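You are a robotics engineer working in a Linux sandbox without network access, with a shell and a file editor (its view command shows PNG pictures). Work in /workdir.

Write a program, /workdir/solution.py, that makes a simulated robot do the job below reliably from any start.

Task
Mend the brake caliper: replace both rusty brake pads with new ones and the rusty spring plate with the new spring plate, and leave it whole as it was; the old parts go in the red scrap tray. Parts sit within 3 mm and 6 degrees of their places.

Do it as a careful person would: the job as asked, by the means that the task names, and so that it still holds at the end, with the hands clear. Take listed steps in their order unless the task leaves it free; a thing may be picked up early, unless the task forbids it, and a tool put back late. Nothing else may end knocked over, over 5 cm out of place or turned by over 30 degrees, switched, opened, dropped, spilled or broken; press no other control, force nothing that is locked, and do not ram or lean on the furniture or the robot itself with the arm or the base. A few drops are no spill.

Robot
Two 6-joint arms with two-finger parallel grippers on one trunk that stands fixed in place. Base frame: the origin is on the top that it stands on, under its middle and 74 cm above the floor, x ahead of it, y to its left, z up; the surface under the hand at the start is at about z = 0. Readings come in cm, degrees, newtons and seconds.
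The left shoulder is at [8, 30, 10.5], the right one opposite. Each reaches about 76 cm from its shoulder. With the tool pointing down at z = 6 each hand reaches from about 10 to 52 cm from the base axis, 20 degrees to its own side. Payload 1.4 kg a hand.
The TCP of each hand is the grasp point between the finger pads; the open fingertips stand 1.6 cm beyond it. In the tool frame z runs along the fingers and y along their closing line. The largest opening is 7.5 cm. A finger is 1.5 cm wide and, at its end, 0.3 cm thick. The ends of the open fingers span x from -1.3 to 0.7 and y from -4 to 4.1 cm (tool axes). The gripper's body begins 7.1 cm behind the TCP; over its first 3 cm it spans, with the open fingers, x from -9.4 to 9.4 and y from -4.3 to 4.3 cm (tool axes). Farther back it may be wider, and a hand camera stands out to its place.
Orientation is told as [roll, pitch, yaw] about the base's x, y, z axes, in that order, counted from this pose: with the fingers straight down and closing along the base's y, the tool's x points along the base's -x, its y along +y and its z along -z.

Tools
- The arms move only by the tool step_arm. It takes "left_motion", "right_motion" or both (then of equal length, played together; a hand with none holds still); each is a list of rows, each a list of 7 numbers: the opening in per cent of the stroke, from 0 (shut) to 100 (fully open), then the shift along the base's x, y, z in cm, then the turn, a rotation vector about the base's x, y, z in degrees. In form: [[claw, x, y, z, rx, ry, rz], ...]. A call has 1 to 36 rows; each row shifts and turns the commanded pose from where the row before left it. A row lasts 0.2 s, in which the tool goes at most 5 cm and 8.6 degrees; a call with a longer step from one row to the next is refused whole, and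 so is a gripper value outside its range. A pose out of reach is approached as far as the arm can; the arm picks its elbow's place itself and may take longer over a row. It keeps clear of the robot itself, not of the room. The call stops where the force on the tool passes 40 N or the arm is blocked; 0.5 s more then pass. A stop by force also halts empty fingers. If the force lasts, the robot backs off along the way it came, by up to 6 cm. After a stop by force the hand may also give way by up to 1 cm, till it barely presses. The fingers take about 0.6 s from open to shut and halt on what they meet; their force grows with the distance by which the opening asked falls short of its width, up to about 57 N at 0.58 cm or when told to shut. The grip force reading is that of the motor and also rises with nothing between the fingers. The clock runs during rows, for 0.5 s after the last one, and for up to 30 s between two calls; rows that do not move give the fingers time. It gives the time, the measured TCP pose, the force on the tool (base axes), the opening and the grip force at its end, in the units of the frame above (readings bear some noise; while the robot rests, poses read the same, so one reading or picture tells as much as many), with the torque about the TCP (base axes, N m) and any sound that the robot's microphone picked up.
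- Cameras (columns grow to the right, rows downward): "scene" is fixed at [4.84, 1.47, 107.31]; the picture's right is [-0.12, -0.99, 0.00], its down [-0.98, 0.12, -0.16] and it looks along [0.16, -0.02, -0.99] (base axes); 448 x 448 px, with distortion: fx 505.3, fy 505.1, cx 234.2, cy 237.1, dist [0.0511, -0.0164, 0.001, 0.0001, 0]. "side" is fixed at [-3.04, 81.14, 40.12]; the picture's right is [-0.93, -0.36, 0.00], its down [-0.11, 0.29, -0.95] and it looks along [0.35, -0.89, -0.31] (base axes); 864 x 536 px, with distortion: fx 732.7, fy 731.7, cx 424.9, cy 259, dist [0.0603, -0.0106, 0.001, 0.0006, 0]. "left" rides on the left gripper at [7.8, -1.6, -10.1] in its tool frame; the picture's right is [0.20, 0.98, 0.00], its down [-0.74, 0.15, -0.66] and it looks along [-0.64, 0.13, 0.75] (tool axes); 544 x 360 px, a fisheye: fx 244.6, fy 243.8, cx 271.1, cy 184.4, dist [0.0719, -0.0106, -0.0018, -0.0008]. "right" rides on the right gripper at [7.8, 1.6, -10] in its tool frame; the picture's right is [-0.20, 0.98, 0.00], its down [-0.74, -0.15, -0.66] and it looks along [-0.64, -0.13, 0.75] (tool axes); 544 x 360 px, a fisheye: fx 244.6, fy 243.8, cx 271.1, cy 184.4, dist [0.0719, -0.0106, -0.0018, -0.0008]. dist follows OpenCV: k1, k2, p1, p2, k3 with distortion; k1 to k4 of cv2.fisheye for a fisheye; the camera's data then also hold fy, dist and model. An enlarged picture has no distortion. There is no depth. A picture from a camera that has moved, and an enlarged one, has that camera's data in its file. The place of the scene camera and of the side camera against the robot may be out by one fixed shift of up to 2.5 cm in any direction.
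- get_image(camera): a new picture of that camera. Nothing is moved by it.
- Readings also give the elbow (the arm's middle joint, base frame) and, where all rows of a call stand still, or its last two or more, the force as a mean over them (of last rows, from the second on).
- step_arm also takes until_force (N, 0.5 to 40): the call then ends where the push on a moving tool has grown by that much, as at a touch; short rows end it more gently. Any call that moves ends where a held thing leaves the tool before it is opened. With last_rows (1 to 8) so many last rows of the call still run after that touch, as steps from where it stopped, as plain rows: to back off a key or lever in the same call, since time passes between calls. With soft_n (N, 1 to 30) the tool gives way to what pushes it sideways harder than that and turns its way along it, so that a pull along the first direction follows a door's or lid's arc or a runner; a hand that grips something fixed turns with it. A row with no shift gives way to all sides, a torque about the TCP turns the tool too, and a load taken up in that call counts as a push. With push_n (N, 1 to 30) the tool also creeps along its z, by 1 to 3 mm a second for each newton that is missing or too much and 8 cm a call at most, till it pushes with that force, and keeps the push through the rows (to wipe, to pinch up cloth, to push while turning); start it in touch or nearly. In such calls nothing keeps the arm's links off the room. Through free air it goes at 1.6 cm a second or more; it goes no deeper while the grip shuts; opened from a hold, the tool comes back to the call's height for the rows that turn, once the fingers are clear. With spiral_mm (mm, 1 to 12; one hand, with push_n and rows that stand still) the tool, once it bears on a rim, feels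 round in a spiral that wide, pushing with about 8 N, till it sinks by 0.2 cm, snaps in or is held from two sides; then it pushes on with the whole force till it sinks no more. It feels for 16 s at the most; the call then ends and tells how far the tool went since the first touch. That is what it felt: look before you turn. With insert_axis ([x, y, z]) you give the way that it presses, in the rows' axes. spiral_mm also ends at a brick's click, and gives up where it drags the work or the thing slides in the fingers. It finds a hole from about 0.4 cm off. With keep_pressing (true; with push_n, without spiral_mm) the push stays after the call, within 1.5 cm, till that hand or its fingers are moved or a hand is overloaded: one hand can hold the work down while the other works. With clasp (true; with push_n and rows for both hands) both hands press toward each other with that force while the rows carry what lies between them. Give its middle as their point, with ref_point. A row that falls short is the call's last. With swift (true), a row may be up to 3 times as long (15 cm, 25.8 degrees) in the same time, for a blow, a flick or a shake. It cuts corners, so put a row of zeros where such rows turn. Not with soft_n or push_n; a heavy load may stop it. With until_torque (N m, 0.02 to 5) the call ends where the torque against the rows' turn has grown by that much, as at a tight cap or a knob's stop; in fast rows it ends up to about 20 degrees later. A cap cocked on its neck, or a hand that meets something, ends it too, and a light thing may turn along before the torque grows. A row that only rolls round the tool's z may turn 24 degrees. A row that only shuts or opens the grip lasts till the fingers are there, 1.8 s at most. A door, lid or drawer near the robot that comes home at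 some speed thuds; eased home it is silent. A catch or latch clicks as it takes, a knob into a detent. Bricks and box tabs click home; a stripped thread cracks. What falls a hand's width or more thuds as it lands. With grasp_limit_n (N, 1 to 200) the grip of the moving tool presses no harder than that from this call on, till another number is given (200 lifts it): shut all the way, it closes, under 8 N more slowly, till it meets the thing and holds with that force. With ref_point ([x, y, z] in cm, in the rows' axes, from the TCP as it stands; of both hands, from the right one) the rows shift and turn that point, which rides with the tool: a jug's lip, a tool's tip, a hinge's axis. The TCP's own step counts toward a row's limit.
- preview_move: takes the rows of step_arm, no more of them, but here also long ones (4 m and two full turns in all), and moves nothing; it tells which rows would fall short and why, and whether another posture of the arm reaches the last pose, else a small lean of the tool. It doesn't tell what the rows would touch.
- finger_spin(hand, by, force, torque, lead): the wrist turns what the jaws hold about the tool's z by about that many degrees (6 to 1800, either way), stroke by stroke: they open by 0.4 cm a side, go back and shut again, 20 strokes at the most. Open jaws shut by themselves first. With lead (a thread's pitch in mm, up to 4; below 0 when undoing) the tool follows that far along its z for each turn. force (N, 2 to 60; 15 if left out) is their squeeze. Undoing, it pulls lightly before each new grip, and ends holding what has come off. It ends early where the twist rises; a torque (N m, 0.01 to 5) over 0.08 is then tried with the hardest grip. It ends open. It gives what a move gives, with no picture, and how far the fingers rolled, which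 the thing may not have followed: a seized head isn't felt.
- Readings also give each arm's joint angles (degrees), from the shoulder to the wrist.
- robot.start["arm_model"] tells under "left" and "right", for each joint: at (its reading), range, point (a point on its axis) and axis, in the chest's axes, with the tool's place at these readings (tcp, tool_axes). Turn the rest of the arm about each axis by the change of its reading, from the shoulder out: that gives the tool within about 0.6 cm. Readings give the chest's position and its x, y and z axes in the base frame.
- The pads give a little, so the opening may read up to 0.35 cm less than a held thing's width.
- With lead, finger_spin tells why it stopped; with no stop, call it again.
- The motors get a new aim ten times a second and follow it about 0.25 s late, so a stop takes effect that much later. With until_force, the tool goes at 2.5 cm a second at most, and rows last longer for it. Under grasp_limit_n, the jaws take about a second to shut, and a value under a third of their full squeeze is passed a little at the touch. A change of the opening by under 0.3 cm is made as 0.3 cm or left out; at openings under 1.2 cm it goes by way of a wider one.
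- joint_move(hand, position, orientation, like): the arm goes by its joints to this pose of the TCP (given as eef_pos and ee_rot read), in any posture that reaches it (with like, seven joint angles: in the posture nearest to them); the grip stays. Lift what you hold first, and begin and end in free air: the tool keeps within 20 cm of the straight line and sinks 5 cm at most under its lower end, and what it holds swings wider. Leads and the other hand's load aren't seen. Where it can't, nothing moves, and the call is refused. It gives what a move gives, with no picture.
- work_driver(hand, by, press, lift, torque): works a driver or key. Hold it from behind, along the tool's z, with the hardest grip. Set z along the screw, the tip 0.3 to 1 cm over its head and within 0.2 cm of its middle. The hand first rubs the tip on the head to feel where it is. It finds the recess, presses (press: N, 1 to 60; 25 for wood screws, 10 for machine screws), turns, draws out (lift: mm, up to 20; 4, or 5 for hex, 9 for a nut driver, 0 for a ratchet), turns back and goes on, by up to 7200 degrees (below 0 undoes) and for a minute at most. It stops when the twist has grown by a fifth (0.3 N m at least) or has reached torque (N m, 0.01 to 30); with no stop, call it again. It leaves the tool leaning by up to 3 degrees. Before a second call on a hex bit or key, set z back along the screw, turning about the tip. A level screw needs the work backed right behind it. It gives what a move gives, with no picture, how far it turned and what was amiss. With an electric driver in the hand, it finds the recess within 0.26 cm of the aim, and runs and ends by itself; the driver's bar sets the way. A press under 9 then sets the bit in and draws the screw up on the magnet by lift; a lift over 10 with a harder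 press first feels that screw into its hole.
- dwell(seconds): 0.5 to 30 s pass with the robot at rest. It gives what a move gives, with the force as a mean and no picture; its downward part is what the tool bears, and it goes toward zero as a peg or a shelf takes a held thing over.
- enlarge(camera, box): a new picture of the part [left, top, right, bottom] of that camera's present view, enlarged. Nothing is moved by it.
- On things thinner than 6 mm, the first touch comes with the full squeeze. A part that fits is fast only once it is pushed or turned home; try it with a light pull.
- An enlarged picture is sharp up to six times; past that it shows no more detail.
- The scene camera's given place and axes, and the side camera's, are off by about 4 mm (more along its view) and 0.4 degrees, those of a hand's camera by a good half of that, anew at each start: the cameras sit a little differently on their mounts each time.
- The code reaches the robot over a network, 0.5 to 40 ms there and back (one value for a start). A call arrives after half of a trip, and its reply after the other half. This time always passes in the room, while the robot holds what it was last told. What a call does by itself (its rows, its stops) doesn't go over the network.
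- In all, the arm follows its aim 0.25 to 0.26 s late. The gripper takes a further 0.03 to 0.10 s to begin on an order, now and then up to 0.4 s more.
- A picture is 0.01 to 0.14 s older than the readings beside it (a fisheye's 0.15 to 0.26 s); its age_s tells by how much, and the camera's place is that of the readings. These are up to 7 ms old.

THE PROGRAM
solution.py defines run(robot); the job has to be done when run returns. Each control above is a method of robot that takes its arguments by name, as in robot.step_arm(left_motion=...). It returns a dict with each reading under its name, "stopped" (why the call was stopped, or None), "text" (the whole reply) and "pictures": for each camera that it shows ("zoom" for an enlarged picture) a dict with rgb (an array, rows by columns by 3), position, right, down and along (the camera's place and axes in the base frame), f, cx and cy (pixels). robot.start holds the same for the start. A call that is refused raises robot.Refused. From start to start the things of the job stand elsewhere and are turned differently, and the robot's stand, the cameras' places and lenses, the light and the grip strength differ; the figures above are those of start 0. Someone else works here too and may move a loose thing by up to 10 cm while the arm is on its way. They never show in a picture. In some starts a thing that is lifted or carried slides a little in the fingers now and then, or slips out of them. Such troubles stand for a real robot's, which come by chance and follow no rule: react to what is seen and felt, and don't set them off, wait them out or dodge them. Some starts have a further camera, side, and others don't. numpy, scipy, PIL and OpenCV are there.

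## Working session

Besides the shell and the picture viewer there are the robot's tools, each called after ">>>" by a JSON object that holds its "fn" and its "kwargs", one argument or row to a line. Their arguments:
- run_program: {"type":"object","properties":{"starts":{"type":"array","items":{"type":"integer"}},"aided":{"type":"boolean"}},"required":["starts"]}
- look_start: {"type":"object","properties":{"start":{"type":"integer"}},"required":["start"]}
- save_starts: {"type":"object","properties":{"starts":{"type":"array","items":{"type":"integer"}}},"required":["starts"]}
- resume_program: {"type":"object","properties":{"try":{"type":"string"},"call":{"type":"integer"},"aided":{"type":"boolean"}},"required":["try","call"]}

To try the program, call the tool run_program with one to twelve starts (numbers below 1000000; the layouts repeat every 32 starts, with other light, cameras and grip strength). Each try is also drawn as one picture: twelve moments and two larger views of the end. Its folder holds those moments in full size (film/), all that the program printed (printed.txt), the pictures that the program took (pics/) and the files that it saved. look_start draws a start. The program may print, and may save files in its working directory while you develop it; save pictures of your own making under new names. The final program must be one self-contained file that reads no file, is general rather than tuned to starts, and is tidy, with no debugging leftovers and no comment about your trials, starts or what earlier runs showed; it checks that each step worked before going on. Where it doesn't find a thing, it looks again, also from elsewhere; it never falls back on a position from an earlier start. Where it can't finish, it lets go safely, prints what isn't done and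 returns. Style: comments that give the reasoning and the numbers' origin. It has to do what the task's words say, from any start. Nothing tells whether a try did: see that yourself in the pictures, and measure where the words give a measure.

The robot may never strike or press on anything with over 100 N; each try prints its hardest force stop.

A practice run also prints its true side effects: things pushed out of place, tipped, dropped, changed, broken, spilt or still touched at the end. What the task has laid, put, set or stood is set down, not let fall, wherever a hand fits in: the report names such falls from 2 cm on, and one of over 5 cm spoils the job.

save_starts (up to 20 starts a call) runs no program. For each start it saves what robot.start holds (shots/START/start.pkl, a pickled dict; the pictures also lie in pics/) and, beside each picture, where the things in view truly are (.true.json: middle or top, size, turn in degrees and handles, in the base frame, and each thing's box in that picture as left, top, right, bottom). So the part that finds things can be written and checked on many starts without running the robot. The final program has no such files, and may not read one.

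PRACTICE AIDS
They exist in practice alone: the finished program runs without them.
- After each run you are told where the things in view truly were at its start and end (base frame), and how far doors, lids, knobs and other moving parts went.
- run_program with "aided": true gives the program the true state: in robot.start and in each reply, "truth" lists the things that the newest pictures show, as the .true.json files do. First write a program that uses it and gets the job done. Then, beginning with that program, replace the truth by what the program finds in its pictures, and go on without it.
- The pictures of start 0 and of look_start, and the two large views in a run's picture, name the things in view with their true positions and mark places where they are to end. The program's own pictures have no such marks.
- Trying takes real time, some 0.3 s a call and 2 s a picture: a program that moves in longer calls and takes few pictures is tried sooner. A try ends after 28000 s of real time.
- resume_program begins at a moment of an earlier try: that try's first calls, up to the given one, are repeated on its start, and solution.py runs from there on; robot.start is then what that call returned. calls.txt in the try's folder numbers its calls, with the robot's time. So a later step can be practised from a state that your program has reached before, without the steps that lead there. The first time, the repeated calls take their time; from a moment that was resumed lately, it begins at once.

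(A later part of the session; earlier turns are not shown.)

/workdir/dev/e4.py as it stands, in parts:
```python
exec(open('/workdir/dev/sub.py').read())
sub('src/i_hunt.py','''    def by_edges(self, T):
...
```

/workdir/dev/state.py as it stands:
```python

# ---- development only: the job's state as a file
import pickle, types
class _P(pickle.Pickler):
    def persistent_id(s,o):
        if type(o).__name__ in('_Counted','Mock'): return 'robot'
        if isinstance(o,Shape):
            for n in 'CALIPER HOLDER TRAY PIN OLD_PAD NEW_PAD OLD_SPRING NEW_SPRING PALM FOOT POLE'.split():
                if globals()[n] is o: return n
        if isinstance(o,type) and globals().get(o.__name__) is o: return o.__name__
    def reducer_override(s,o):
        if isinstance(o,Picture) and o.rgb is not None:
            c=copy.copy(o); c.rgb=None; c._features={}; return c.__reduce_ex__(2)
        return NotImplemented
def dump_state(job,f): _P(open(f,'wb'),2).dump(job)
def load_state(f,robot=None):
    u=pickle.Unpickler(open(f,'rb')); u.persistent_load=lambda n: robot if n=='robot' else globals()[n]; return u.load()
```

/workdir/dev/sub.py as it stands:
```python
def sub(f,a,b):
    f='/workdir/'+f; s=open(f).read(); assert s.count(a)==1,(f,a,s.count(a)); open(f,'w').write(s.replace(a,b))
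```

```bash
cd /workdir; ls; wc -l src/*.py; cat src/h_plan.py
```

```text
__pycache__
dev
pics
runs
shots
solution.py
src
start0
    96 src/a_geom.py
   110 src/b_cam.py
   113 src/c_shape.py
   100 src/d_parts.py
   155 src/d_things.py
   149 src/e_track.py
    66 src/f_chain.py
   217 src/g_arm.py
   180 src/h_plan.py
    87 src/i_find.py
   163 src/i_hunt.py
   265 src/i_sight.py
   182 src/j_hand.py
   370 src/k_job.py
  2253 total
# ---------------------------------------------------------------------------
# Keeping clear
# ---------------------------------------------------------------------------

FINGER_POINTS = [finger.outline(0.4) for finger in FINGERS]
PALM_POINTS = np.vstack([PALM.outline(1.5), CAMERA.outline(1.5)])


def hand_points(width):
    return np.vstack([FINGER_POINTS[0] + (0, width / 2, 0), FINGER_POINTS[1] - (0, width / 2, 0), PALM_POINTS])


def hand_shapes(T, width):
    """What of the hand can hide things from its camera."""
    return [(FINGERS[0], T @ move(y=width / 2)), (FINGERS[1], T @ move(y=-width / 2)), (PALM, T)]


def rod(a, b, radius):
    """A solid around a line, for the robot's own links."""
    ball = radius * unit([v for v in itertools.product((-1, 0, 1), repeat=3) if any(v)])
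    return [(GREY, np.vstack([ball + a, ball + b]))]


def arm_shape(arm):
    T, joints, _ = arm.real.walk(arm.q)
    line = [joints[0] * (1, 1, 0), *joints[1:], T[:3, 3]]
    return Shape(sum((rod(a, b, 6) for a, b in zip(line, line[1:])), []))


FOOT, POLE = Shape(rod((0, 0, 0), (0, 0, 5), 6.5)), Shape(rod((0, 0, 0), (0, 0, 100), 3))  # the trunk


def distance(P, obstacles, enough, radius=0.0):
    """The least distance of balls at P from the obstacles, counted up to 'enough'."""
    least, radius = enough, np.broadcast_to(radius, len(P))
    for shape, T in obstacles:
        local = (P - T[:3, 3]) @ T[:3, :3]
        near = np.maximum(shape.low - local, local - shape.high).max(1) - radius < least
        if near.any():
            least = min(least, (shape.distance(local[near]) - radius[near]).min())
    return least


class Planner:
    """Where the working arm may go among the things whose places are known."""

    def __init__(self, arm, things):
        self.arm, self.things, self.fixed = arm, things, [(FOOT, np.eye(4))]
        self.held, self.grip = None, None  # the thing in the hand, and its pose in the tool's frame

    def obstacles(self, *without):
        known = [t for t in self.things if t.T is not None and t is not self.held and t not in without]
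        return [(t.shape, t.T) for t in known] + self.fixed + [(POLE, np.eye(4))]

    @staticmethod
    def moving(width, load):
        return hand_points(width) if load is None else np.vstack([hand_points(width), load])

    def room(self, q, width, obstacles, load=None, enough=3.0):
        """The least distance of the arm, and of points that it carries, from the obstacles, the bench and itself."""
        T, joints, axes = self.arm.real.walk(q)
        hand = apply(T, self.moving(width, load))
        # The links are 8 cm thick; the wrist's yaw motor stands out along its axis.
        links = np.vstack([np.linspace(joints[1], joints[2], 6)[2:], np.linspace(joints[2], joints[3], 7),
                           joints[4] + 1.5 * axes[4]])
        P, radius = np.vstack([hand, links]), np.r_[np.zeros(len(hand)), np.full(len(links), 4.5)]
        own = np.vstack([np.linspace(joints[1], joints[2], 7), joints[0] - (0, 0, 3), joints[0]])
        itself = cdist(hand[::3], own).min() - 5.0
        bench = (P[:, 2] - radius).min() + 0.3  # its height is known well, so fingertips may come close
        return distance(P, obstacles, min(enough, itself, bench), radius)

    def allows(self, poses, width, without=(), load=None, room=0.3, margin=3.0):
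        """Whether the arm reaches all these poses, that far from its joints' limits and from the other things."""
        qs = []
        for T in poses:
            q, spare = self.arm.real.solve(T, qs[-1] if qs else None)
            if spare < margin:
                return False
            qs.append(q)
        obstacles = self.obstacles(*without)
        return all(self.room(q, width, obstacles, load, room) >= room for q in qs)

    def load(self):
        return None if self.held is None else apply(self.grip, self.held.points)

    def bearing(self, p):
        to = np.asarray(p)[:2] - self.arm.real.base[:2]
        return float(np.degrees(np.arctan2(to[1], to[0])))

    def outreach(self, p):
        return norm(p[:2] - self.arm.real.base[:2])

    def raised(self, q, height, radius=None):
        """Joint angles with the tool at least that high, and that far out, leaning outward if the wrist needs it."""
        T = self.arm.real.forward(q)
        heading, out = rot((0, 0, self.bearing(T[:3, 3]))), radius - self.outreach(T[:3, 3]) if radius else 0
        if T[2, 3] >= height and out == 0:
            return q
        for lean in range(0, 50, 7):
            up = pose((*T[:2, 3], max(height, T[2, 3])) + out * heading[:, 0], rot(-lean * heading[:, 1]) @ T[:3, :3])
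            solved, margin = self.arm.real.solve(up, q)
            if margin > 3:
                return solved
        return None

    def route(self, start, goal):
        """Corners of a free way between joint angles, or None; it goes up, over and down."""
        width, load, obstacles = max(self.arm.opening, self.arm.width), self.load(), self.obstacles()
        ends = [self.room(q, width, obstacles, load) for q in (start, goal)]
        a, b = (self.arm.real.forward(q)[:3, 3] for q in (start, goal))
        # Long ways lead over the tallest loose things (9.2 cm), as these may have been moved.
        level = 12 + (2 if load is None else max(2, load[:, 2].max())) if norm((b - a)[:2]) > 8 else min(a[2], b[2])
        # Tall things, such as the leaflet, stand beyond the work; so the arm draws in for a wide swing.
        wide = abs(self.bearing(a) - self.bearing(b)) > 35 and max(self.outreach(a), self.outreach(b)) > 40
        best, best_spare = None, -1.5
        for radius, height in itertools.product((None, 28, 22, 38)[wide:], level + np.array([0, 3, 6, 10, 14])):
            corners = [start, self.raised(start, height, radius), self.raised(goal, height, radius), goal]
            if any(q is None for q in corners):
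                continue
            qs = np.vstack([np.linspace(p, q, int(np.abs(q - p).max() / 2.5) + 2)
                            for p, q in zip(corners, corners[1:])])
            P = np.array([self.arm.real.forward(q)[:3, 3] for q in qs])
            # Near its ends a way cannot have more room than the ends have.
            wanted = np.minimum(2.0, np.minimum(*[end + 0.25 * np.linalg.norm(P - p, axis=1) - 0.3
                                                  for end, p in zip(ends, P[[0, -1]])]))
            room = np.array([self.room(q, width, obstacles, load, 2.0) for q in qs])
            if (room >= wanted - 1e-6).all():
                return corners[1:]
            if (room - wanted).min() > best_spare and (room > np.minimum(wanted - 0.2, 0.3)).all():
                best, best_spare = corners[1:], (room - wanted).min()
        return best

    def detours(self, start, goal):
        """Free ways: the direct one, then those by way of a high pose where the hand has room to turn about."""
        yield self.route(start, goal)
        for bearing in (self.bearing(self.arm.real.forward(goal)[:3, 3]), 0):
            hub = self.arm.real.solve(flat(*self.arm.real.base[:2], bearing) @ tool((24, 0, 26), 0, 32))[0]
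            there, back = self.route(start, hub), self.route(hub, goal)
            yield there and back and there + back

    def eased(self, T, point=None, axis=None):
        """Pose T, tipped about a point no more than the wrist needs to reach it; about a given axis if that serves."""
        point = T[:3, 3] if point is None else point
        outward = -rot((0, 0, self.bearing(point)))[:, 1]
        axes = [outward] if axis is None else [axis * np.sign(axis @ outward), outward]
        for axis, angle in itertools.product(axes, range(0, 41, 4)):
            tipped = pose(point) @ turn(*angle * axis) @ pose(-point) @ T
            if self.arm.real.solve(tipped)[1] > 4:
                return tipped
        return T

    def reaches(self, T):
        """Go to a pose if there is a free way; tells whether there was."""
        q, margin = self.arm.real.solve(T)
        corners = margin > 0.5 and next(filter(None, self.detours(self.arm.q, q)), None)
        if corners:
            self.arm.travel(corners, pace=7 if self.held is None else 5)
        return bool(corners)

    def go(self, T):
        if not self.reaches(T):
            raise Trouble("no free way was found")

    def facing(self, target, away, spin, out, aside):
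        """The pose that has a target 'away' cm beyond the fingers, with the hand spun and leaning so; if it is free."""
        R = rot((0, 0, self.bearing(target))) @ rot((aside, -out, 0)) @ rot((0, 0, spin)) @ DOWN
        T = pose(target - away * R[:, 2], R)
        q, margin = self.arm.real.solve(T)
        return T if margin > 4 and self.room(q, STROKE, self.obstacles(), self.load()) > 2.5 else None

    def vantage(self, target, away, spin=0, out=22, aside=0):
        """A free pose that faces the target, as nearly in that way as can be had."""
        for more, less, farther in [(0, 1, 0), (8, 1, 0), (0, 0.7, 2), (16, 0.7, 0), (8, 0.4, 4), (25, 0.4, 4),
                                    (-10, 0, 4), (15, 0, 8), (35, 0, 8)]:
            T = self.facing(target, away + farther, spin * less, out + more, aside * less)
            if T is not None:
                return T
        return None
```

```bash
cd /workdir; cat dev/mock.py; cat dev/t38.py; cat dev/t35.py
```

```text
exec(open('/workdir/dev/lib.py').read())
import traceback
from scipy.spatial.transform import Rotation
class Mock:
    class Refused(Exception): pass
    def __init__(s,k):
        s.start=pickle.load(open(f'/workdir/shots/{k}/start.pkl','rb')); s.T={h:read_pose(s.start,h) for h in('left','right')}; s.w=7.5; s.path=[]; s.rows=0; s.calls=0; s.thick=None; s.ch={h:Chain(s.start,h) for h in s.T}; s.q={h:s.ch[h].home for h in s.T}
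    def reply(s):
        r=dict(stopped=None,text='')
        for h,T in s.T.items(): r.update({h+'_eef_pos':T[:3,3],h+'_ee_rot':Rotation.from_matrix(T[:3,:3]@DOWN).as_euler('xyz',degrees=True),h+'_finger_gap':s.w,h+'_ft_force':[0,0,0],h+'_joint angles':np.insert(s.q[h],2,0)})
        return r
    def step_arm(s,**k):
        s.calls+=1
        for h in s.T:
            for r in k.get(h+'_motion',[]): s.T[h]=nudge(s.T[h],np.array(r[1:])); s.w=max(r[0]*.075,s.thick or 0); s.path.append((h,s.T[h],M['step'])); s.rows+=1; s.q[h]=s.ch[h].solve(s.T[h],s.q[h])[0]
        return s.reply()
LAG=LAG*0; YIELD=YIELD*0; FLEX=FLEX*0
M=dict(step='begin')
def _drive(self,R,point,way,length): self.glide(pose(way*max(length-.5,0))@self.T); return 10
Arm.drive=_drive; Arm.bend=lambda s,q,e:np.zeros(6); Arm.bear=lambda *a:None
for n in('sight_caliper','sight','sight_held','sight_lodged'): setattr(Job,n,lambda *a:True)
_co=Job.close_on
def co(s,t,g,w): s.arm.robot.thick=g.thickness-.1; _co(s,t,g,w)
Job.close_on=co
def box(x):
    a,b,c=x['size']
    if x['name']=='leaflet': return Shape(placed(plate(GREY,(-21,21),[(-9.7,0),(9.7,0),(9.7,26.5)]),np.eye(4))),flat(*x['centre'][:2],x['yaw'])
    return Shape(block(GREY,(-a/2,a/2),(-b/2,b/2),(0,c))),flat(*x['centre'][:2],x['yaw'])
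def seek(s,*things,least=1):
    tr=list(M['tr'].values()); C=true_pose(tr,'rusty spring plate')
    for t in things: t.put({'caliper':C,'tray':C@move(31.5,3.5)}[t.name] if t.name in('caliper','tray') else M.get(t.name,true_pose(tr,t.name)@turn(z=180*int(os.environ.get('TW',0)))))
    P=np.c_[GRID.reshape(-1,2),np.full(GRID.size//2,.2)]; d=np.full(len(P),9.)
    for sh,T in list(M['ob'].values())+[(t.shape,t.T) for t in s.things if t.T is not None]+s.plan.fixed: d=np.minimum(d,sh.distance(apply(inv(T),P)))
    s.bare=(d>1).reshape(GRID.shape[:2])
    if least>1:
        for l in LOOKOUTS[:least]: s.plan.go(s.lookout(*l))
Job.seek=seek
def calibrate(s):
    M['job']=s
    for view in [(18, 0, 22, 0), (15, -50, 25, 15), (13, -95, 28, 0), (13, -40, 45, -15), (13, 40, 45, 15),(13, 95, 28, 0), (13, 50, 25, -20), (11, 0, 15, 0), (12, 0, 25, 30), (12, 0, 25, -30)]:
        T=s.plan.vantage(apply(s.caliper.T,(0,0,5)),*view)
        if T is not None: s.plan.go(T)
    s.park()
Job.calibrate=calibrate
def persist(s,step,part):
    M['step']=n=step.__name__; t1=time.time()
    try: step(s,part)
    except Trouble as e:
        M['out'].append(f'{n}:{e} @'+','.join(f'{x.name}:{x.lineno}' for x in traceback.extract_tb(e.__traceback__)[1:4])); s.plan.held=None; s.arm.burden=(0,np.zeros(3)); part.put(None); s.arm.travel([s.plan.raised(s.arm.q,20)],5)
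    if n=='scrap' and part.T is not None: M['out'].append('%s'%np.round(part.offset[:2,3]).astype(int).tolist())
    if time.time()-t1>12: M['out'].append(f'{n} slow {time.time()-t1:.0f}')
Job.persist=persist
_sd=Job.set_down
def sd(s,place,end,carrier=None):
    if carrier: pass
    elif s.plan.held.shape is not PIN: M['out'].append('regrasp '+s.plan.held.name)
    else: M['out'].append('pin%s'%np.round(place[:2,3]).astype(int).tolist())
    _sd(s,place,end,carrier)
Job.set_down=sd
def mock(k):
    r=Mock(k); tr=M['tr']=all_truth(k); t0=time.time(); out=M['out']=[]; M['step']='begin'
    ob=M['ob']={n:box(tr[n]) for n in ['leaflet','caliper cleaner aerosol','pad paste tub','caliper brush'] if n in tr}
    import io
    with contextlib.redirect_stdout(io.StringIO()) as o: run(r)
    if 'mended' not in o.getvalue(): out.append(o.getvalue()[:60])
    q={}; ch={h:Chain(r.start,h) for h in r.T}
    for h,T,n in r.path:
        q[h]=ch[h].solve(T,q.get(h))[0]; Tt,jt,ax=ch[h].walk(q[h]); P=np.vstack([apply(T,np.vstack([PALM_POINTS,*FINGER_POINTS])),jt[3:5]]); rad=np.r_[np.zeros(len(P)-2),4.5,4.5]
        for on,o in ob.items():
            d=distance(P,[o],3,rad)
            if d<3: out.append(f'{n} near {on[:11]} {d:.1f}')
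    seen={}
    for o in out: key=o.rsplit(' ',1)[0] if 'near' in o else o; seen[key]=min(seen.get(key,o),o,key=lambda v:float(v.rsplit(' ',1)[1]) if 'near' in v else 0)
    print(k,'%.0fs'%(time.time()-t0),r.calls,r.rows,list(seen.values()),flush=True)
if __name__=='__main__':
    for k in map(int,sys.argv[1:]): mock(k)
__name__='x'
exec(open('/workdir/dev/mock.py').read())
_go=Planner.go
def go(s,T):
    try: _go(s,T)
    except Trouble:
        q,m=s.arm.real.solve(T); obs=s.obstacles(); w=max(s.arm.opening,s.arm.width)
        print(T,s.arm.q,q,m,[s.room(x,w,obs,s.load()) for x in(s.arm.q,q)],file=sys.stderr)
        for h in (8,10,12,14,17,20,24,28):
          for rad in (None,28,38):
            r=s.raised(q,h,rad)
            if r is not None: print(h,rad,r,[round(s.room(x,w,obs,s.load()),1) for x in np.linspace(q,r,6)],[round(s.room(x,w,[(POLE,np.eye(4))],s.load()),1) for x in np.linspace(q,r,6)],file=sys.stderr)
        raise
Planner.go=go
mock(25)
__name__='x'
exec(open('/workdir/dev/mock.py').read()); exec(open('/workdir/dev/state.py').read())
r=Mock(185%32); j=load_state('runs/030_start185/state_319.pkl',r); sp=j.bench.spring; plan=j.plan; arm=j.arm
print(arm.side,arm.real.base,sp.T[:3,3],yaw_of(sp.T),j.caliper.T[:3,3],yaw_of(j.caliper.T))
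T,g=j.handhold(sp,j.suited(sp)); G=move(z=3)@T@g.T; q0=arm.real.solve(G)[0]; plan.held=sp; plan.grip=inv(g.T); arm.width=1.53; arm.opening=0
S=j.seat(sp)@move(.35,0,5.8); goal=plan.eased(j.at(S@turn(y=-14)),S[:3,3],j.caliper.T[:3,0]); q1,m=arm.real.solve(goal); print(q0,q1,m,arm.real.low,arm.real.high)
obs=plan.obstacles(); print([plan.room(q,1.53,obs,plan.load()) for q in (q0,q1)])
print([c is not None and len(c) for c in plan.detours(q0,q1)])
for rad in (None,28,22,38):
  for h in (14,17,20,24,28): print(rad,h,plan.raised(q0,h,rad),plan.raised(q1,h,rad))
```

```bash
cd /workdir; cat > /tmp/e.py <<'E'
exec(open('/workdir/dev/sub.py').read())
sub('src/h_plan.py', """        # Tall things, such as the leaflet, stand beyond the work; so the arm draws in for a wide swing.
""", """        # Tall things, such as the leaflet, stand beyond the work; so the arm draws in for a wide swing if it can.
""")
sub('src/h_plan.py', """        for radius, height in itertools.product((None, 28, 22, 38)[wide:], level + np.array([0, 3, 6, 10, 14])):
""", """        radii = (28, 22, 38, None) if wide else (None, 28, 22, 38)
        for radius, height in itertools.product(radii, level + np.array([0, 3, 6, 10, 14])):
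""")
E
python3 /tmp/e.py; (python3 dev/mock.py 25 0 1 2 3 4 5 6 7 8 9 10 11 12 13 14 > /tmp/m1.txt 2>&1 &) ; python3 dev/mock.py 15 16 17 18 19 20 21 22 23 24 26 27 28 29 30 31 > /tmp/m2.txt 2>&1; sleep 20; cat /tmp/m1.txt /tmp/m2.txt; python3 dev/t35.py | head -5
```

```text
25 10s 252 1089 ['pin[33, -43]', 'pin[23, -54]', '[-8, -6]', '[10, 5]', '[10, -6]', 'begin near leaflet -1.1']
0 13s 268 1215 ['pin[33, 47]', 'pin[20, 54]', '[-8, -6]', '[9, 6]', '[9, -6]', 'regrasp new spring plate']
1 10s 252 1111 ['pin[16, 0]', 'pin[39, 50]', '[-8, -6]', '[9, 6]', '[9, -6]', 'remove_pin near leaflet 0.3']
2 11s 254 1109 ['pin[29, 53]', 'pin[16, 0]', '[-8, -6]', '[9, 6]', '[9, -6]']
3 9s 268 1115 ['pin[33, -43]', 'pin[23, -54]', '[-8, -6]', '[10, 5]', '[10, -6]', 'regrasp new pad']
4 7s 251 1071 ['pin[29, -50]', 'pin[19, 6]', '[-8, -6]', '[10, 5]', '[10, -6]']
5 11s 253 1157 ['pin[33, 43]', 'pin[23, 54]', '[-8, -6]', '[9, 6]', '[9, -6]']
6 10s 252 1096 ['pin[30, 47]', 'pin[16, 0]', '[-8, -6]', '[9, 6]', '[9, -6]']
7 12s 253 1168 ['pin[39, 50]', 'pin[26, 53]', '[-8, -6]', '[9, 6]', '[9, -6]']
8 9s 251 1053 ['pin[33, -43]', 'pin[23, -54]', '[-8, -6]', '[10, 5]', '[10, -6]', 'begin near leaflet 2.7']
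9 8s 252 1061 ['pin[33, -43]', 'pin[23, -54]', '[-8, -6]', '[10, 5]', '[10, -6]', 'begin near leaflet 0.0']
10 11s 254 1153 ['pin[26, 50]', 'pin[33, 37]', '[-8, -6]', '[9, 6]', '[9, -6]']
11 10s 253 1100 ['pin[20, 54]', 'pin[16, 0]', '[-8, -6]', '[9, 6]', '[9, -6]']
12 8s 251 1037 ['pin[33, -43]', 'pin[23, -54]', '[-8, -6]', '[10, 5]', '[10, -6]']
13 8s 251 1029 ['pin[33, -43]', 'pin[23, -54]', '[-8, -6]', '[10, 5]', '[10, -6]', 'begin near caliper cle 2.9']
14 12s 254 1180 ['pin[33, 50]', 'pin[20, 54]', '[-8, -6]', '[9, 6]', '[9, -6]']
15 13s 269 1234 ['pin[33, 50]', 'pin[20, 54]', '[-8, -6]', '[9, 6]', '[9, -6]', 'regrasp new spring plate']
16 9s 260 1105 ['pin[29, -50]', 'pin[20, -54]', '[-8, -6]', '[10, 5]', '[10, -6]']
17 8s 252 1060 ['pin[33, -43]', 'pin[23, -54]', '[-8, -6]', '[10, 5]', '[10, -6]', 'begin near leaflet -1.5']
18 10s 254 1119 ['pin[26, 53]', 'pin[16, 0]', '[-8, -6]', '[9, 6]', '[9, -6]']
19 13s 253 1171 ['pin[39, 50]', 'pin[23, 54]', '[-8, -6]', '[9, 6]', '[9, -6]']
20 10s 252 1127 ['pin[33, -40]', 'pin[29, -53]', '[-5, -9]', '[4, 10]', '[2, 1]']
21 12s 253 1154 ['pin[33, 43]', 'pin[23, 54]', '[-8, -6]', '[9, 6]', '[9, -6]']
22 13s 268 1223 ['pin[39, 46]', 'pin[23, 54]', '[-8, -6]', '[9, 6]', '[9, -6]', 'regrasp new spring plate']
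23 12s 255 1188 ['pin[23, 54]', 'pin[35, 53]', '[-8, -6]', '[9, 6]', '[9, -6]']
24 12s 254 1219 ['pin[33, 47]', 'pin[20, 54]', '[-8, -6]', '[9, 6]', '[9, -6]']
26 10s 254 1110 ['pin[23, 54]', 'pin[16, 0]', '[-8, -6]', '[9, 6]', '[9, -6]']
27 12s 254 1201 ['pin[33, 47]', 'pin[20, 54]', '[-8, -6]', '[9, 6]', '[9, -6]']
28 10s 253 1119 ['pin[20, 54]', 'pin[16, 0]', '[-8, -6]', '[9, 6]', '[9, -6]']
29 14s 254 1194 ['pin[30, 44]', 'pin[23, 54]', '[-8, -6]', '[9, 6]', '[9, -6]']
30 13s 253 1186 ['pin[33, 43]', 'pin[23, 54]', '[-8, -6]', '[9, 6]', '[9, -6]']
31 10s 252 1145 ['pin[33, 40]', 'pin[29, 53]', '[-8, -6]', '[9, 6]', '[9, -6]']
right [  5.99 -29.99   6.42] [ 7.75 12.16 -0.06] -175.82653738177208 [ 37.83 -21.62   0.  ] -44.24406408948307
[ 84.93  36.04  69.31  77.59  70.94 -99.72] [ 23.95   4.91  92.69  70.54 118.91  64.95] 18.414025976663524 [-147.67  -86.98   30.41  -87.05    1.33 -114.56] [173.33 119.02 175.41  88.95 177.33 121.44]
[np.float64(0.11823224507108865), np.float64(0.9015945900051943)]
[False, False, False]
None 14 [ 84.59  29.72  62.08  84.21  70.68 -99.91] [ 23.95   4.91  92.69  70.54 118.91  64.95]
```

```bash
cd /workdir; cat src/k_job.py
```

```text
# ---------------------------------------------------------------------------
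# The steps of the job. Each can be begun again from wherever a try left its part.
# ---------------------------------------------------------------------------

ROLLS = [turn(x=roll) for roll in (0, 10, -10, 20, -20, 30, -30)]  # the hand may stand at any of these about a pin
PIN_WAY = (move(), move(0.5, 0, 5), move(11))  # a pin that the hand holds: home, from above, and drawn out
TIGHT = 4.0  # a pin sits tight over this much of its way


class Job(Hand):

    # -- parts in the caliper

    def seat(self, part):
        return self.caliper.T @ part.seat

    def misfit(self, part, T):
        """How far a part at pose T is along its way out of its seat, how far beside that way, and how much turned."""
        middle, out = pose(part.shape.middle), unit(part.way_out)
        off = gap(middle, inv(self.seat(part)) @ part.alike(T, self.seat(part)) @ middle)
        return off[:3] @ out, norm(np.cross(off[:3], out)), norm(off[3:])

    def is_lodged(self, part, T):
        along, beside, turned_by = self.misfit(part, T)
        return along < norm(part.way_out) - 0.3 and beside < 0.7 and turned_by < 10

    def is_home(self, part):
        """By the task's 0.3 cm and 6 degrees."""
        along, beside, turned_by = self.misfit(part, part.T)
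        return part.carrier is self.caliper and np.hypot(along, beside) < 0.3 and turned_by < 6

    def sight_lodged(self, part):
        """Set right the place of a part that is in its seat or on its way out of it; tells whether it is there."""
        seat = self.seat(part)
        part.put(seat @ pose(part.way_out / 2))
        pic, fits = self.picture(part, 0.5 + norm(part.way_out) / 3), []
        sizes = [0.5, 0.05, 0.05, 0.5, 0.5, 0.5] if part.shape is PIN else [0.15, 0.15, 0.4, 1.5, 1.5, 1.5]
        for shift in part.shifts():
            fits.append(self.fit(pic, part, 0.5, doubt(sizes, pose(part.shape.middle)), seat @ pose(shift)))
            if fits[0].score > 0.45:
                break
        fit = max(fits, key=lambda f: f.score)
        part.put(fit.T if fit.score > SEEN else seat, self.caliper)
        return fit.score > SEEN

    def serves(self, part, T, margin):
        """Whether the arm, with the tool at T on a part, reaches all along the part's way in and out."""
        return any(self.plan.allows([self.seat(part) @ M @ roll @ T for M in (move(), pose(part.way_out))],
                                    0, self.things, margin=margin) for roll in (ROLLS if part.shape is PIN else [move()]))

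    def suited(self, part):
        return [grasp for grasp in part.proper if self.serves(part, grasp.T, 4)]

    def fetch(self, part):
        """Get a part into the hand by a grasp that suits its seat; if need be, set it down in a handier way first."""
        wanted = self.suited(part)
        for _ in range(4):
            if self.plan.held is None:
                self.pick(part, wanted)
            self.sight_held()
            T = inv(self.plan.grip)
            if any(norm(d[:3]) < 1.2 and norm(d[3:]) < 14 for g in wanted for d in [gap(T, g.T)]) and self.serves(part, T, 1):
                return
            self.lay_down(wanted)
        raise Trouble(f"the {part.name} could not be turned right")

    def take_out(self, part):
        """Lift a pad or a spring plate out of the caliper, if it is in there."""
        if part.carrier is self.caliper:
            grasp = first(self.suited(part), f"reach the {part.name}")
            self.arm.opening = grasp.opening
            self.plan.go(self.plan.eased(move(z=4.5) @ part.T @ grasp.T))
            self.sight_caliper()
            self.close_on(part, grasp, 2.6 * UP)
            self.lift(3)

    def leave(self, part, opening, way):
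        """Let go of a part that has gone into its seat, and see that it sits there."""
        if self.misfit(part, self.held_pose())[0] > 0.7:
            raise Trouble(f"the {part.name} did not go all the way in")
        part.put(self.seat(part), self.caliper)
        self.let_go(opening, way)
        if not (self.sight_lodged(part) and self.is_home(part)):
            raise Trouble(f"the {part.name} does not sit right")

    def share_out_pads(self):
        """The new pads are alike: take them in the order, and to the seats, that need no change of grasp."""
        holder, pads = self.bench.holder, self.bench.pads

        def arrange(slots, seats):
            for pad, slot, seat in zip(pads, slots, seats):
                pad.carrier, pad.offset, pad.seat = holder, slot, seat

        def merit(plan):
            arrange(*plan)
            direct = 0
            for pad in pads:
                direct += any(self.holds(pad, pad.T, self.suited(pad)))
                pad.put(self.seat(pad), self.caliper)
            return direct

        if all(pad.carrier is holder for pad in pads):
            orders = itertools.permutations([pad.offset for pad in pads]), itertools.permutations(PAD_SEATS)
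            arrange(*max(itertools.product(*orders), key=merit))

    def fit_pad(self, pad):
        arm, plan = self.arm, self.plan
        if self.is_home(pad):
            return
        self.share_out_pads()
        self.take_out(pad)
        self.fetch(pad)
        plan.go(self.at(self.seat(pad) @ move(-0.6, 0, 7.4)))
        self.sight_caliper()
        self.sight_held()
        seat = self.seat(pad)
        # In between the bridges, well clear of the wall; then along the wall past the disc's top; then down freely.
        start = self.at(seat @ move(-0.6, 0, 7.0))
        arm.settle(start, 0.1, apply(plan.grip, (0, 0, 0)))
        if not arm.push(start, -2.5 * UP, 0.5, 0.35):
            raise Trouble("a new pad caught on a bridge")
        arm.push(self.at(seat @ move(-0.6, 0, 4.5)), 0.85 * seat[:3, 0], 0.45, 1.0)
        if not arm.push(self.at(seat @ move(0.25, 0, 4.5)), -1.8 * UP, 0.6, 0.4):
            raise Trouble("a new pad caught on the disc")
        arm.push(self.at(seat @ move(-0.1, 0, 2.7)), -2.8 * UP, 0.6, 0.4)
        self.leave(pad, 2.4, 4.5 * UP)

    def fit_spring(self, spring):
        arm, plan = self.arm, self.plan
        if self.is_home(spring):
            return
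        self.take_out(spring)
        self.fetch(spring)

        def over(x, z, roll):
            T = self.seat(spring) @ move(x, 0, z)
            return plan.eased(self.at(T @ turn(y=roll)), T[:3, 3], self.caliper.T[:3, 0])

        plan.go(over(0.35, 5.8, -14))
        self.sight_caliper()
        self.sight_held()
        # It has 0.1 cm of play between the pads' tabs. So it is rolled, goes in with its low side first,
        # and is laid against that tab before the high side follows.
        arm.settle(over(0.35, 5.4, -14), 0.1, apply(plan.grip, (0, 0, 0)))
        for x, z, roll in [(0.35, 4.9, -14), (0.35, 4.35, -14), (0, 4.35, -14), (-0.35, 4.35, -14),
                           (-0.35, 3.85, -14), (-0.3, 3.35, -14), (-0.1, 2.8, -7), (0, 2.2, 0),
                           (0, 1.6, 0), (0, 1.1, 0), (0, 0.5, 0), (0, -0.1, 0)]:
            goal = over(x, z, roll)
            arm.play([arm.angles(goal)])
            if arm.T[2, 3] - goal[2, 3] > 0.4 and z > 0:
                raise Trouble("the new spring plate caught")
        self.leave(spring, 2.8, 5 * UP)

    # -- pins

    def grip_pin(self, pin):
        """Take hold of the head of a pin that is in the caliper; gives its seat, rolled as the hand stands."""
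        roll, grasp = first(((roll, g) for g in pin.pulling for roll in ROLLS
                             if self.plan.allows([self.seat(pin) @ roll @ M @ g.T for M in PIN_WAY],
                                                 g.opening, [pin], room=0.1, margin=10)), "reach a pin")
        pin.put(pin.alike(pin.T, self.seat(pin) @ roll), self.caliper)
        self.arm.opening = grasp.opening
        self.plan.go(pin.T @ PIN_WAY[1] @ grasp.T)
        self.sight_caliper()
        self.close_on(pin, grasp, pin.T[:3, :3] @ (0.2, 0, 2.0))
        return self.seat(pin) @ roll

    def pin_out(self, pin):
        """By how much the held pin stands out of its seat."""
        return self.misfit(pin, self.held_pose())[0]

    def remove_pin(self, pin):
        if pin.carrier is self.caliper:
            seat = self.grip_pin(pin)
            if self.pin_out(pin) < TIGHT:
                self.arm.drive(self.at(seat)[:3, :3], (0, 0, 0.7), seat[:3, 0], TIGHT + 0.5 - self.pin_out(pin))
            if self.pin_out(pin) < TIGHT - 1:
                raise Trouble("a pin is stuck")
            self.arm.glide(self.at(seat @ move(SHAFT + 2)))
        elif self.plan.held is None:
            if pin.middle()[2] < 1 and any(self.holds(pin, pin.T, pin.proper)):
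                return
            self.pick(pin, pin.proper)
        self.sight_held()
        self.lay_down(pin.proper)

    def thread_pin(self, pin):
        """Bring the held pin's tip into its hole; gives its seat, rolled as the hand stands."""
        arm, plan = self.arm, self.plan
        roll = first((roll for roll in ROLLS if plan.allows([self.at(self.seat(pin) @ roll @ M) for M in PIN_WAY],
                                                            3, room=0.05, margin=10)), "put a pin in")
        # The hole is hidden once the pin is in line with it, so the last look is from above.
        plan.go(self.at(self.seat(pin) @ roll @ move(3, 0, 5)))
        self.sight_caliper()
        seat = self.seat(pin) @ roll
        arm.glide(self.at(seat @ move(SHAFT + 2, 0, 3)))
        self.sight_held()
        arm.glide(self.at(seat @ move(SHAFT + 1.5)))
        # The tip finds the hole from 0.3 cm off. Its height is the least sure, and it sinks a little as it goes.
        for aside, up in [(0, 0), (0, 1), (0, -1), (0, 2), (0, -2), (1, 0), (-1, 0), (0, 3), (0, -3)]:
            start = self.at(seat @ move(SHAFT + 0.7, 0.35 * aside, 0.1 + 0.45 * up))
            arm.settle(start, 0.1, apply(plan.grip, (-SHAFT, 0, 0)))
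            if arm.push(start, -2.4 * seat[:3, 0], 0.6, 0.6):
                return seat
        arm.glide(self.at(seat @ move(SHAFT + 1.5)))
        raise Trouble("a pin did not find its hole")

    def fit_pin(self, pin):
        arm = self.arm
        if self.is_home(pin):
            return
        if pin.carrier is self.caliper:
            seat = self.grip_pin(pin)
        else:
            self.fetch(pin)
            seat = self.thread_pin(pin)
        inward, out = -seat[:3, 0], self.pin_out(pin)
        arm.push(self.at(seat @ move(out)), out * inward, 0.7, 0.9)
        R, point = self.at(seat)[:3, :3], apply(self.plan.grip, (1.4, 0, 0))
        force = arm.drive(R, point, inward, self.pin_out(pin) + 0.5)
        # Stay on it for a moment, then ease off, so that the hand does not spring forward when it opens.
        for share in (0.85, 0.85, 0.1):
            arm.bear(R, share * force * inward, point)
        self.leave(pin, 3.0, seat[:3, :3] @ (0.5, 0, 5))

    # -- the old parts

    def berths(self, part):
        """Ways to lay the held part in the tray: its poses there as it is let go and as it comes to lie.

        The pads go flat to the far wall, where the tipped hand clears the rim, and the spring plate to the
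        near one. Only where the floor has no room does a part go on top of another.
        """
        tray, base, is_pad = self.bench.tray, self.arm.real.base[:2], isinstance(part, Pad)
        obstacles, inside = self.plan.obstacles(tray), np.subtract(TRAY_INSIDE, 0.7)
        for height in (0.05, 0.5, 2.0):
            options = []
            for yaw, (rest, tip) in itertools.product(range(0, 360, 15), part.lays[is_pad:]):
                start, end = (flat(0, 0, yaw, TRAY_FLOOR + height) @ T for T in part.lay(rest, tip))
                P, pointing = apply(end, part.shape.corners)[:, :2], (tray.T @ self.at(start))[:3, 2]
                if pointing[2] < -0.5 and pointing[:2] @ unit(tray.T[:2, 3] - base) > 0.1:
                    for spot in itertools.product(*np.linspace(-inside - P.min(0), inside - P.max(0), 8).T):
                        far = norm(apply(tray.T, (*spot, 0))[:2] - base)
                        cost = 0.2 * abs((yaw + 45) % 90 - 45) + abs(tip) + (-far if is_pad else far)
                        options.append((cost, len(options), move(*spot) @ start, move(*spot) @ end))
            for _, _, start, end in sorted(options):
                goal = self.at(tray.T @ start)
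                if (goal[:2, 2] @ unit(goal[:2, 3] - base) > 0.2
                        and distance(apply(tray.T @ end, part.points), obstacles, 0.5) >= 0.5
                        and self.plan.allows([goal, move(z=4) @ goal], parting(goal, self.arm.width), room=0.4, margin=8)):
                    yield start, end

    def scrap(self, part):
        tray = self.bench.tray
        if part.carrier is tray:
            return
        self.take_out(part)
        if self.plan.held is None:
            self.pick(part, part.proper)
        self.sight_held()
        for sure in (False, True):
            start, end = first(self.berths(part), f"lay the {part.name} in the tray")
            self.plan.go(move(z=4) @ self.at(tray.T @ start))
            if self.sight(tray, 1.0) or sure:
                break
            if not self.examine(tray):  # it may only be that too little of it showed
                self.seek(tray)
        self.set_down(tray.T @ start, tray.T @ end, tray)

    # -- after trouble

    def withdraw(self):
        """Get the hand out into free air, with the part if that is still in it and comes along."""
        arm, part, start = self.arm, self.plan.held, self.arm.T
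        if part:
            part.put(self.held_pose())
            with contextlib.suppress(Trouble):
                arm.glide(start, rest=2)
                if not (part.shape is PIN and self.is_lodged(part, part.T)):
                    return self.lift()
            if arm.width > EMPTY:
                arm.glide(start)
            self.let_go(parting(start, arm.width), 4 * free_side(start))
        with contextlib.suppress(Trouble):
            self.lift()

    def relocate(self, part, patient):
        """Find a part again, and note whether it is in the caliper or the tray.

        One that has fallen into the tray is to be taken up and laid there properly, while patience lasts.
        """
        bench, lost_at = self.bench, part.T
        if part.carrier is bench.holder:
            with contextlib.suppress(Trouble):
                self.seek(bench.holder)
        T = part.alike(self.find(part), self.seat(part))
        P, middle = apply(T, part.shape.corners), apply(T, part.shape.middle)
        floors = [(bench.tray, TRAY_FLOOR), (bench.holder, TRAY_FLOOR), (self.caliper, 1.0)]
        T = part.settled(T, next((level for thing, level in floors if thing.spans(middle)), 0.0))
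        in_tray = bench.tray.spans(middle) and P[:, 2].min() < TRAY_RIM
        laid = part.carrier is bench.tray and bench.tray.spans(P).all()
        part.trail.append(lost_at)
        part.put(T, self.caliper if self.is_lodged(part, T) else bench.tray if in_tray and (laid or not patient) else None)

    def persist(self, step, part, tries=8):
        """Do a step. After trouble, see how things stand and begin it again; in the end with a new hold."""
        for attempt in range(tries):
            try:
                if attempt:
                    self.withdraw()
                    if self.plan.held is None:
                        self.relocate(part, patient=attempt < 4)
                    elif attempt % 3 == 0:
                        self.sight_held()
                        self.lay_down(part.proper)
                return step(self, part)
            except Trouble:
                if attempt == tries - 1:
                    raise

    def stand_back(self):
        """Lay down what is still in the hand, and get clear."""
        for action in (self.withdraw, lambda: self.plan.held and self.lay_down(), self.park):
            with contextlib.suppress(Trouble):
                action()


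def begin(robot, bench):
    """Get both arms out of the view, find the caliper, and give the work to the arm that is nearer to it."""
    left, right = Job(robot, "left", bench), Job(robot, "right", bench)
    for job in (left, right):
        job.arm.glide(job.lookout(0, 0), pace=2.5)
        job.park()
    for job, other in ((left, right), (right, left)):
        job.plan.fixed.append((arm_shape(other.arm), np.eye(4)))
    for job in (left, right):
        if bench.caliper.T is None:
            with contextlib.suppress(Trouble):
                job.seek(bench.caliper)
            job.park()
    if bench.caliper.T is None:
        raise Trouble("not found: caliper")
    return min((left, right), key=lambda job: norm(job.arm.real.base - bench.caliper.middle()))


def run(robot):
    bench, job = Bench(), None
    steps = ([("take out", Job.remove_pin, pin) for pin in bench.pins]
             + [("scrap", Job.scrap, part) for part in bench.old]
             + [("fit", Job.fit_pad, pad) for pad in bench.pads] + [("fit", Job.fit_spring, bench.spring)]
             + [("put back", Job.fit_pin, pin) for pin in bench.pins])
    try:
        job = begin(robot, bench)
        job.calibrate()
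        job.seek(bench.tray, bench.holder, bench.spring, least=len(job.stands) + 5)
        for verb, step, part in list(steps):
            try:
                job.persist(step, part)
                steps.remove((verb, step, part))
            except Trouble as trouble:
                if part not in bench.old or part.carrier is bench.caliper or job.plan.held:
                    raise
                print(f"Going on without the {part.name}, which is out of the caliper: {trouble}.")
                bench.things.remove(part)
    except (Trouble, robot.Refused) as trouble:
        print(f"Gave up: {trouble}.")
    if job:
        job.stand_back()
    print("Not done: " + ", ".join(f"{verb} a {part.name}" for verb, _, part in steps) + "." if steps
          else "The caliper is mended, and the old parts are in the tray.")
```

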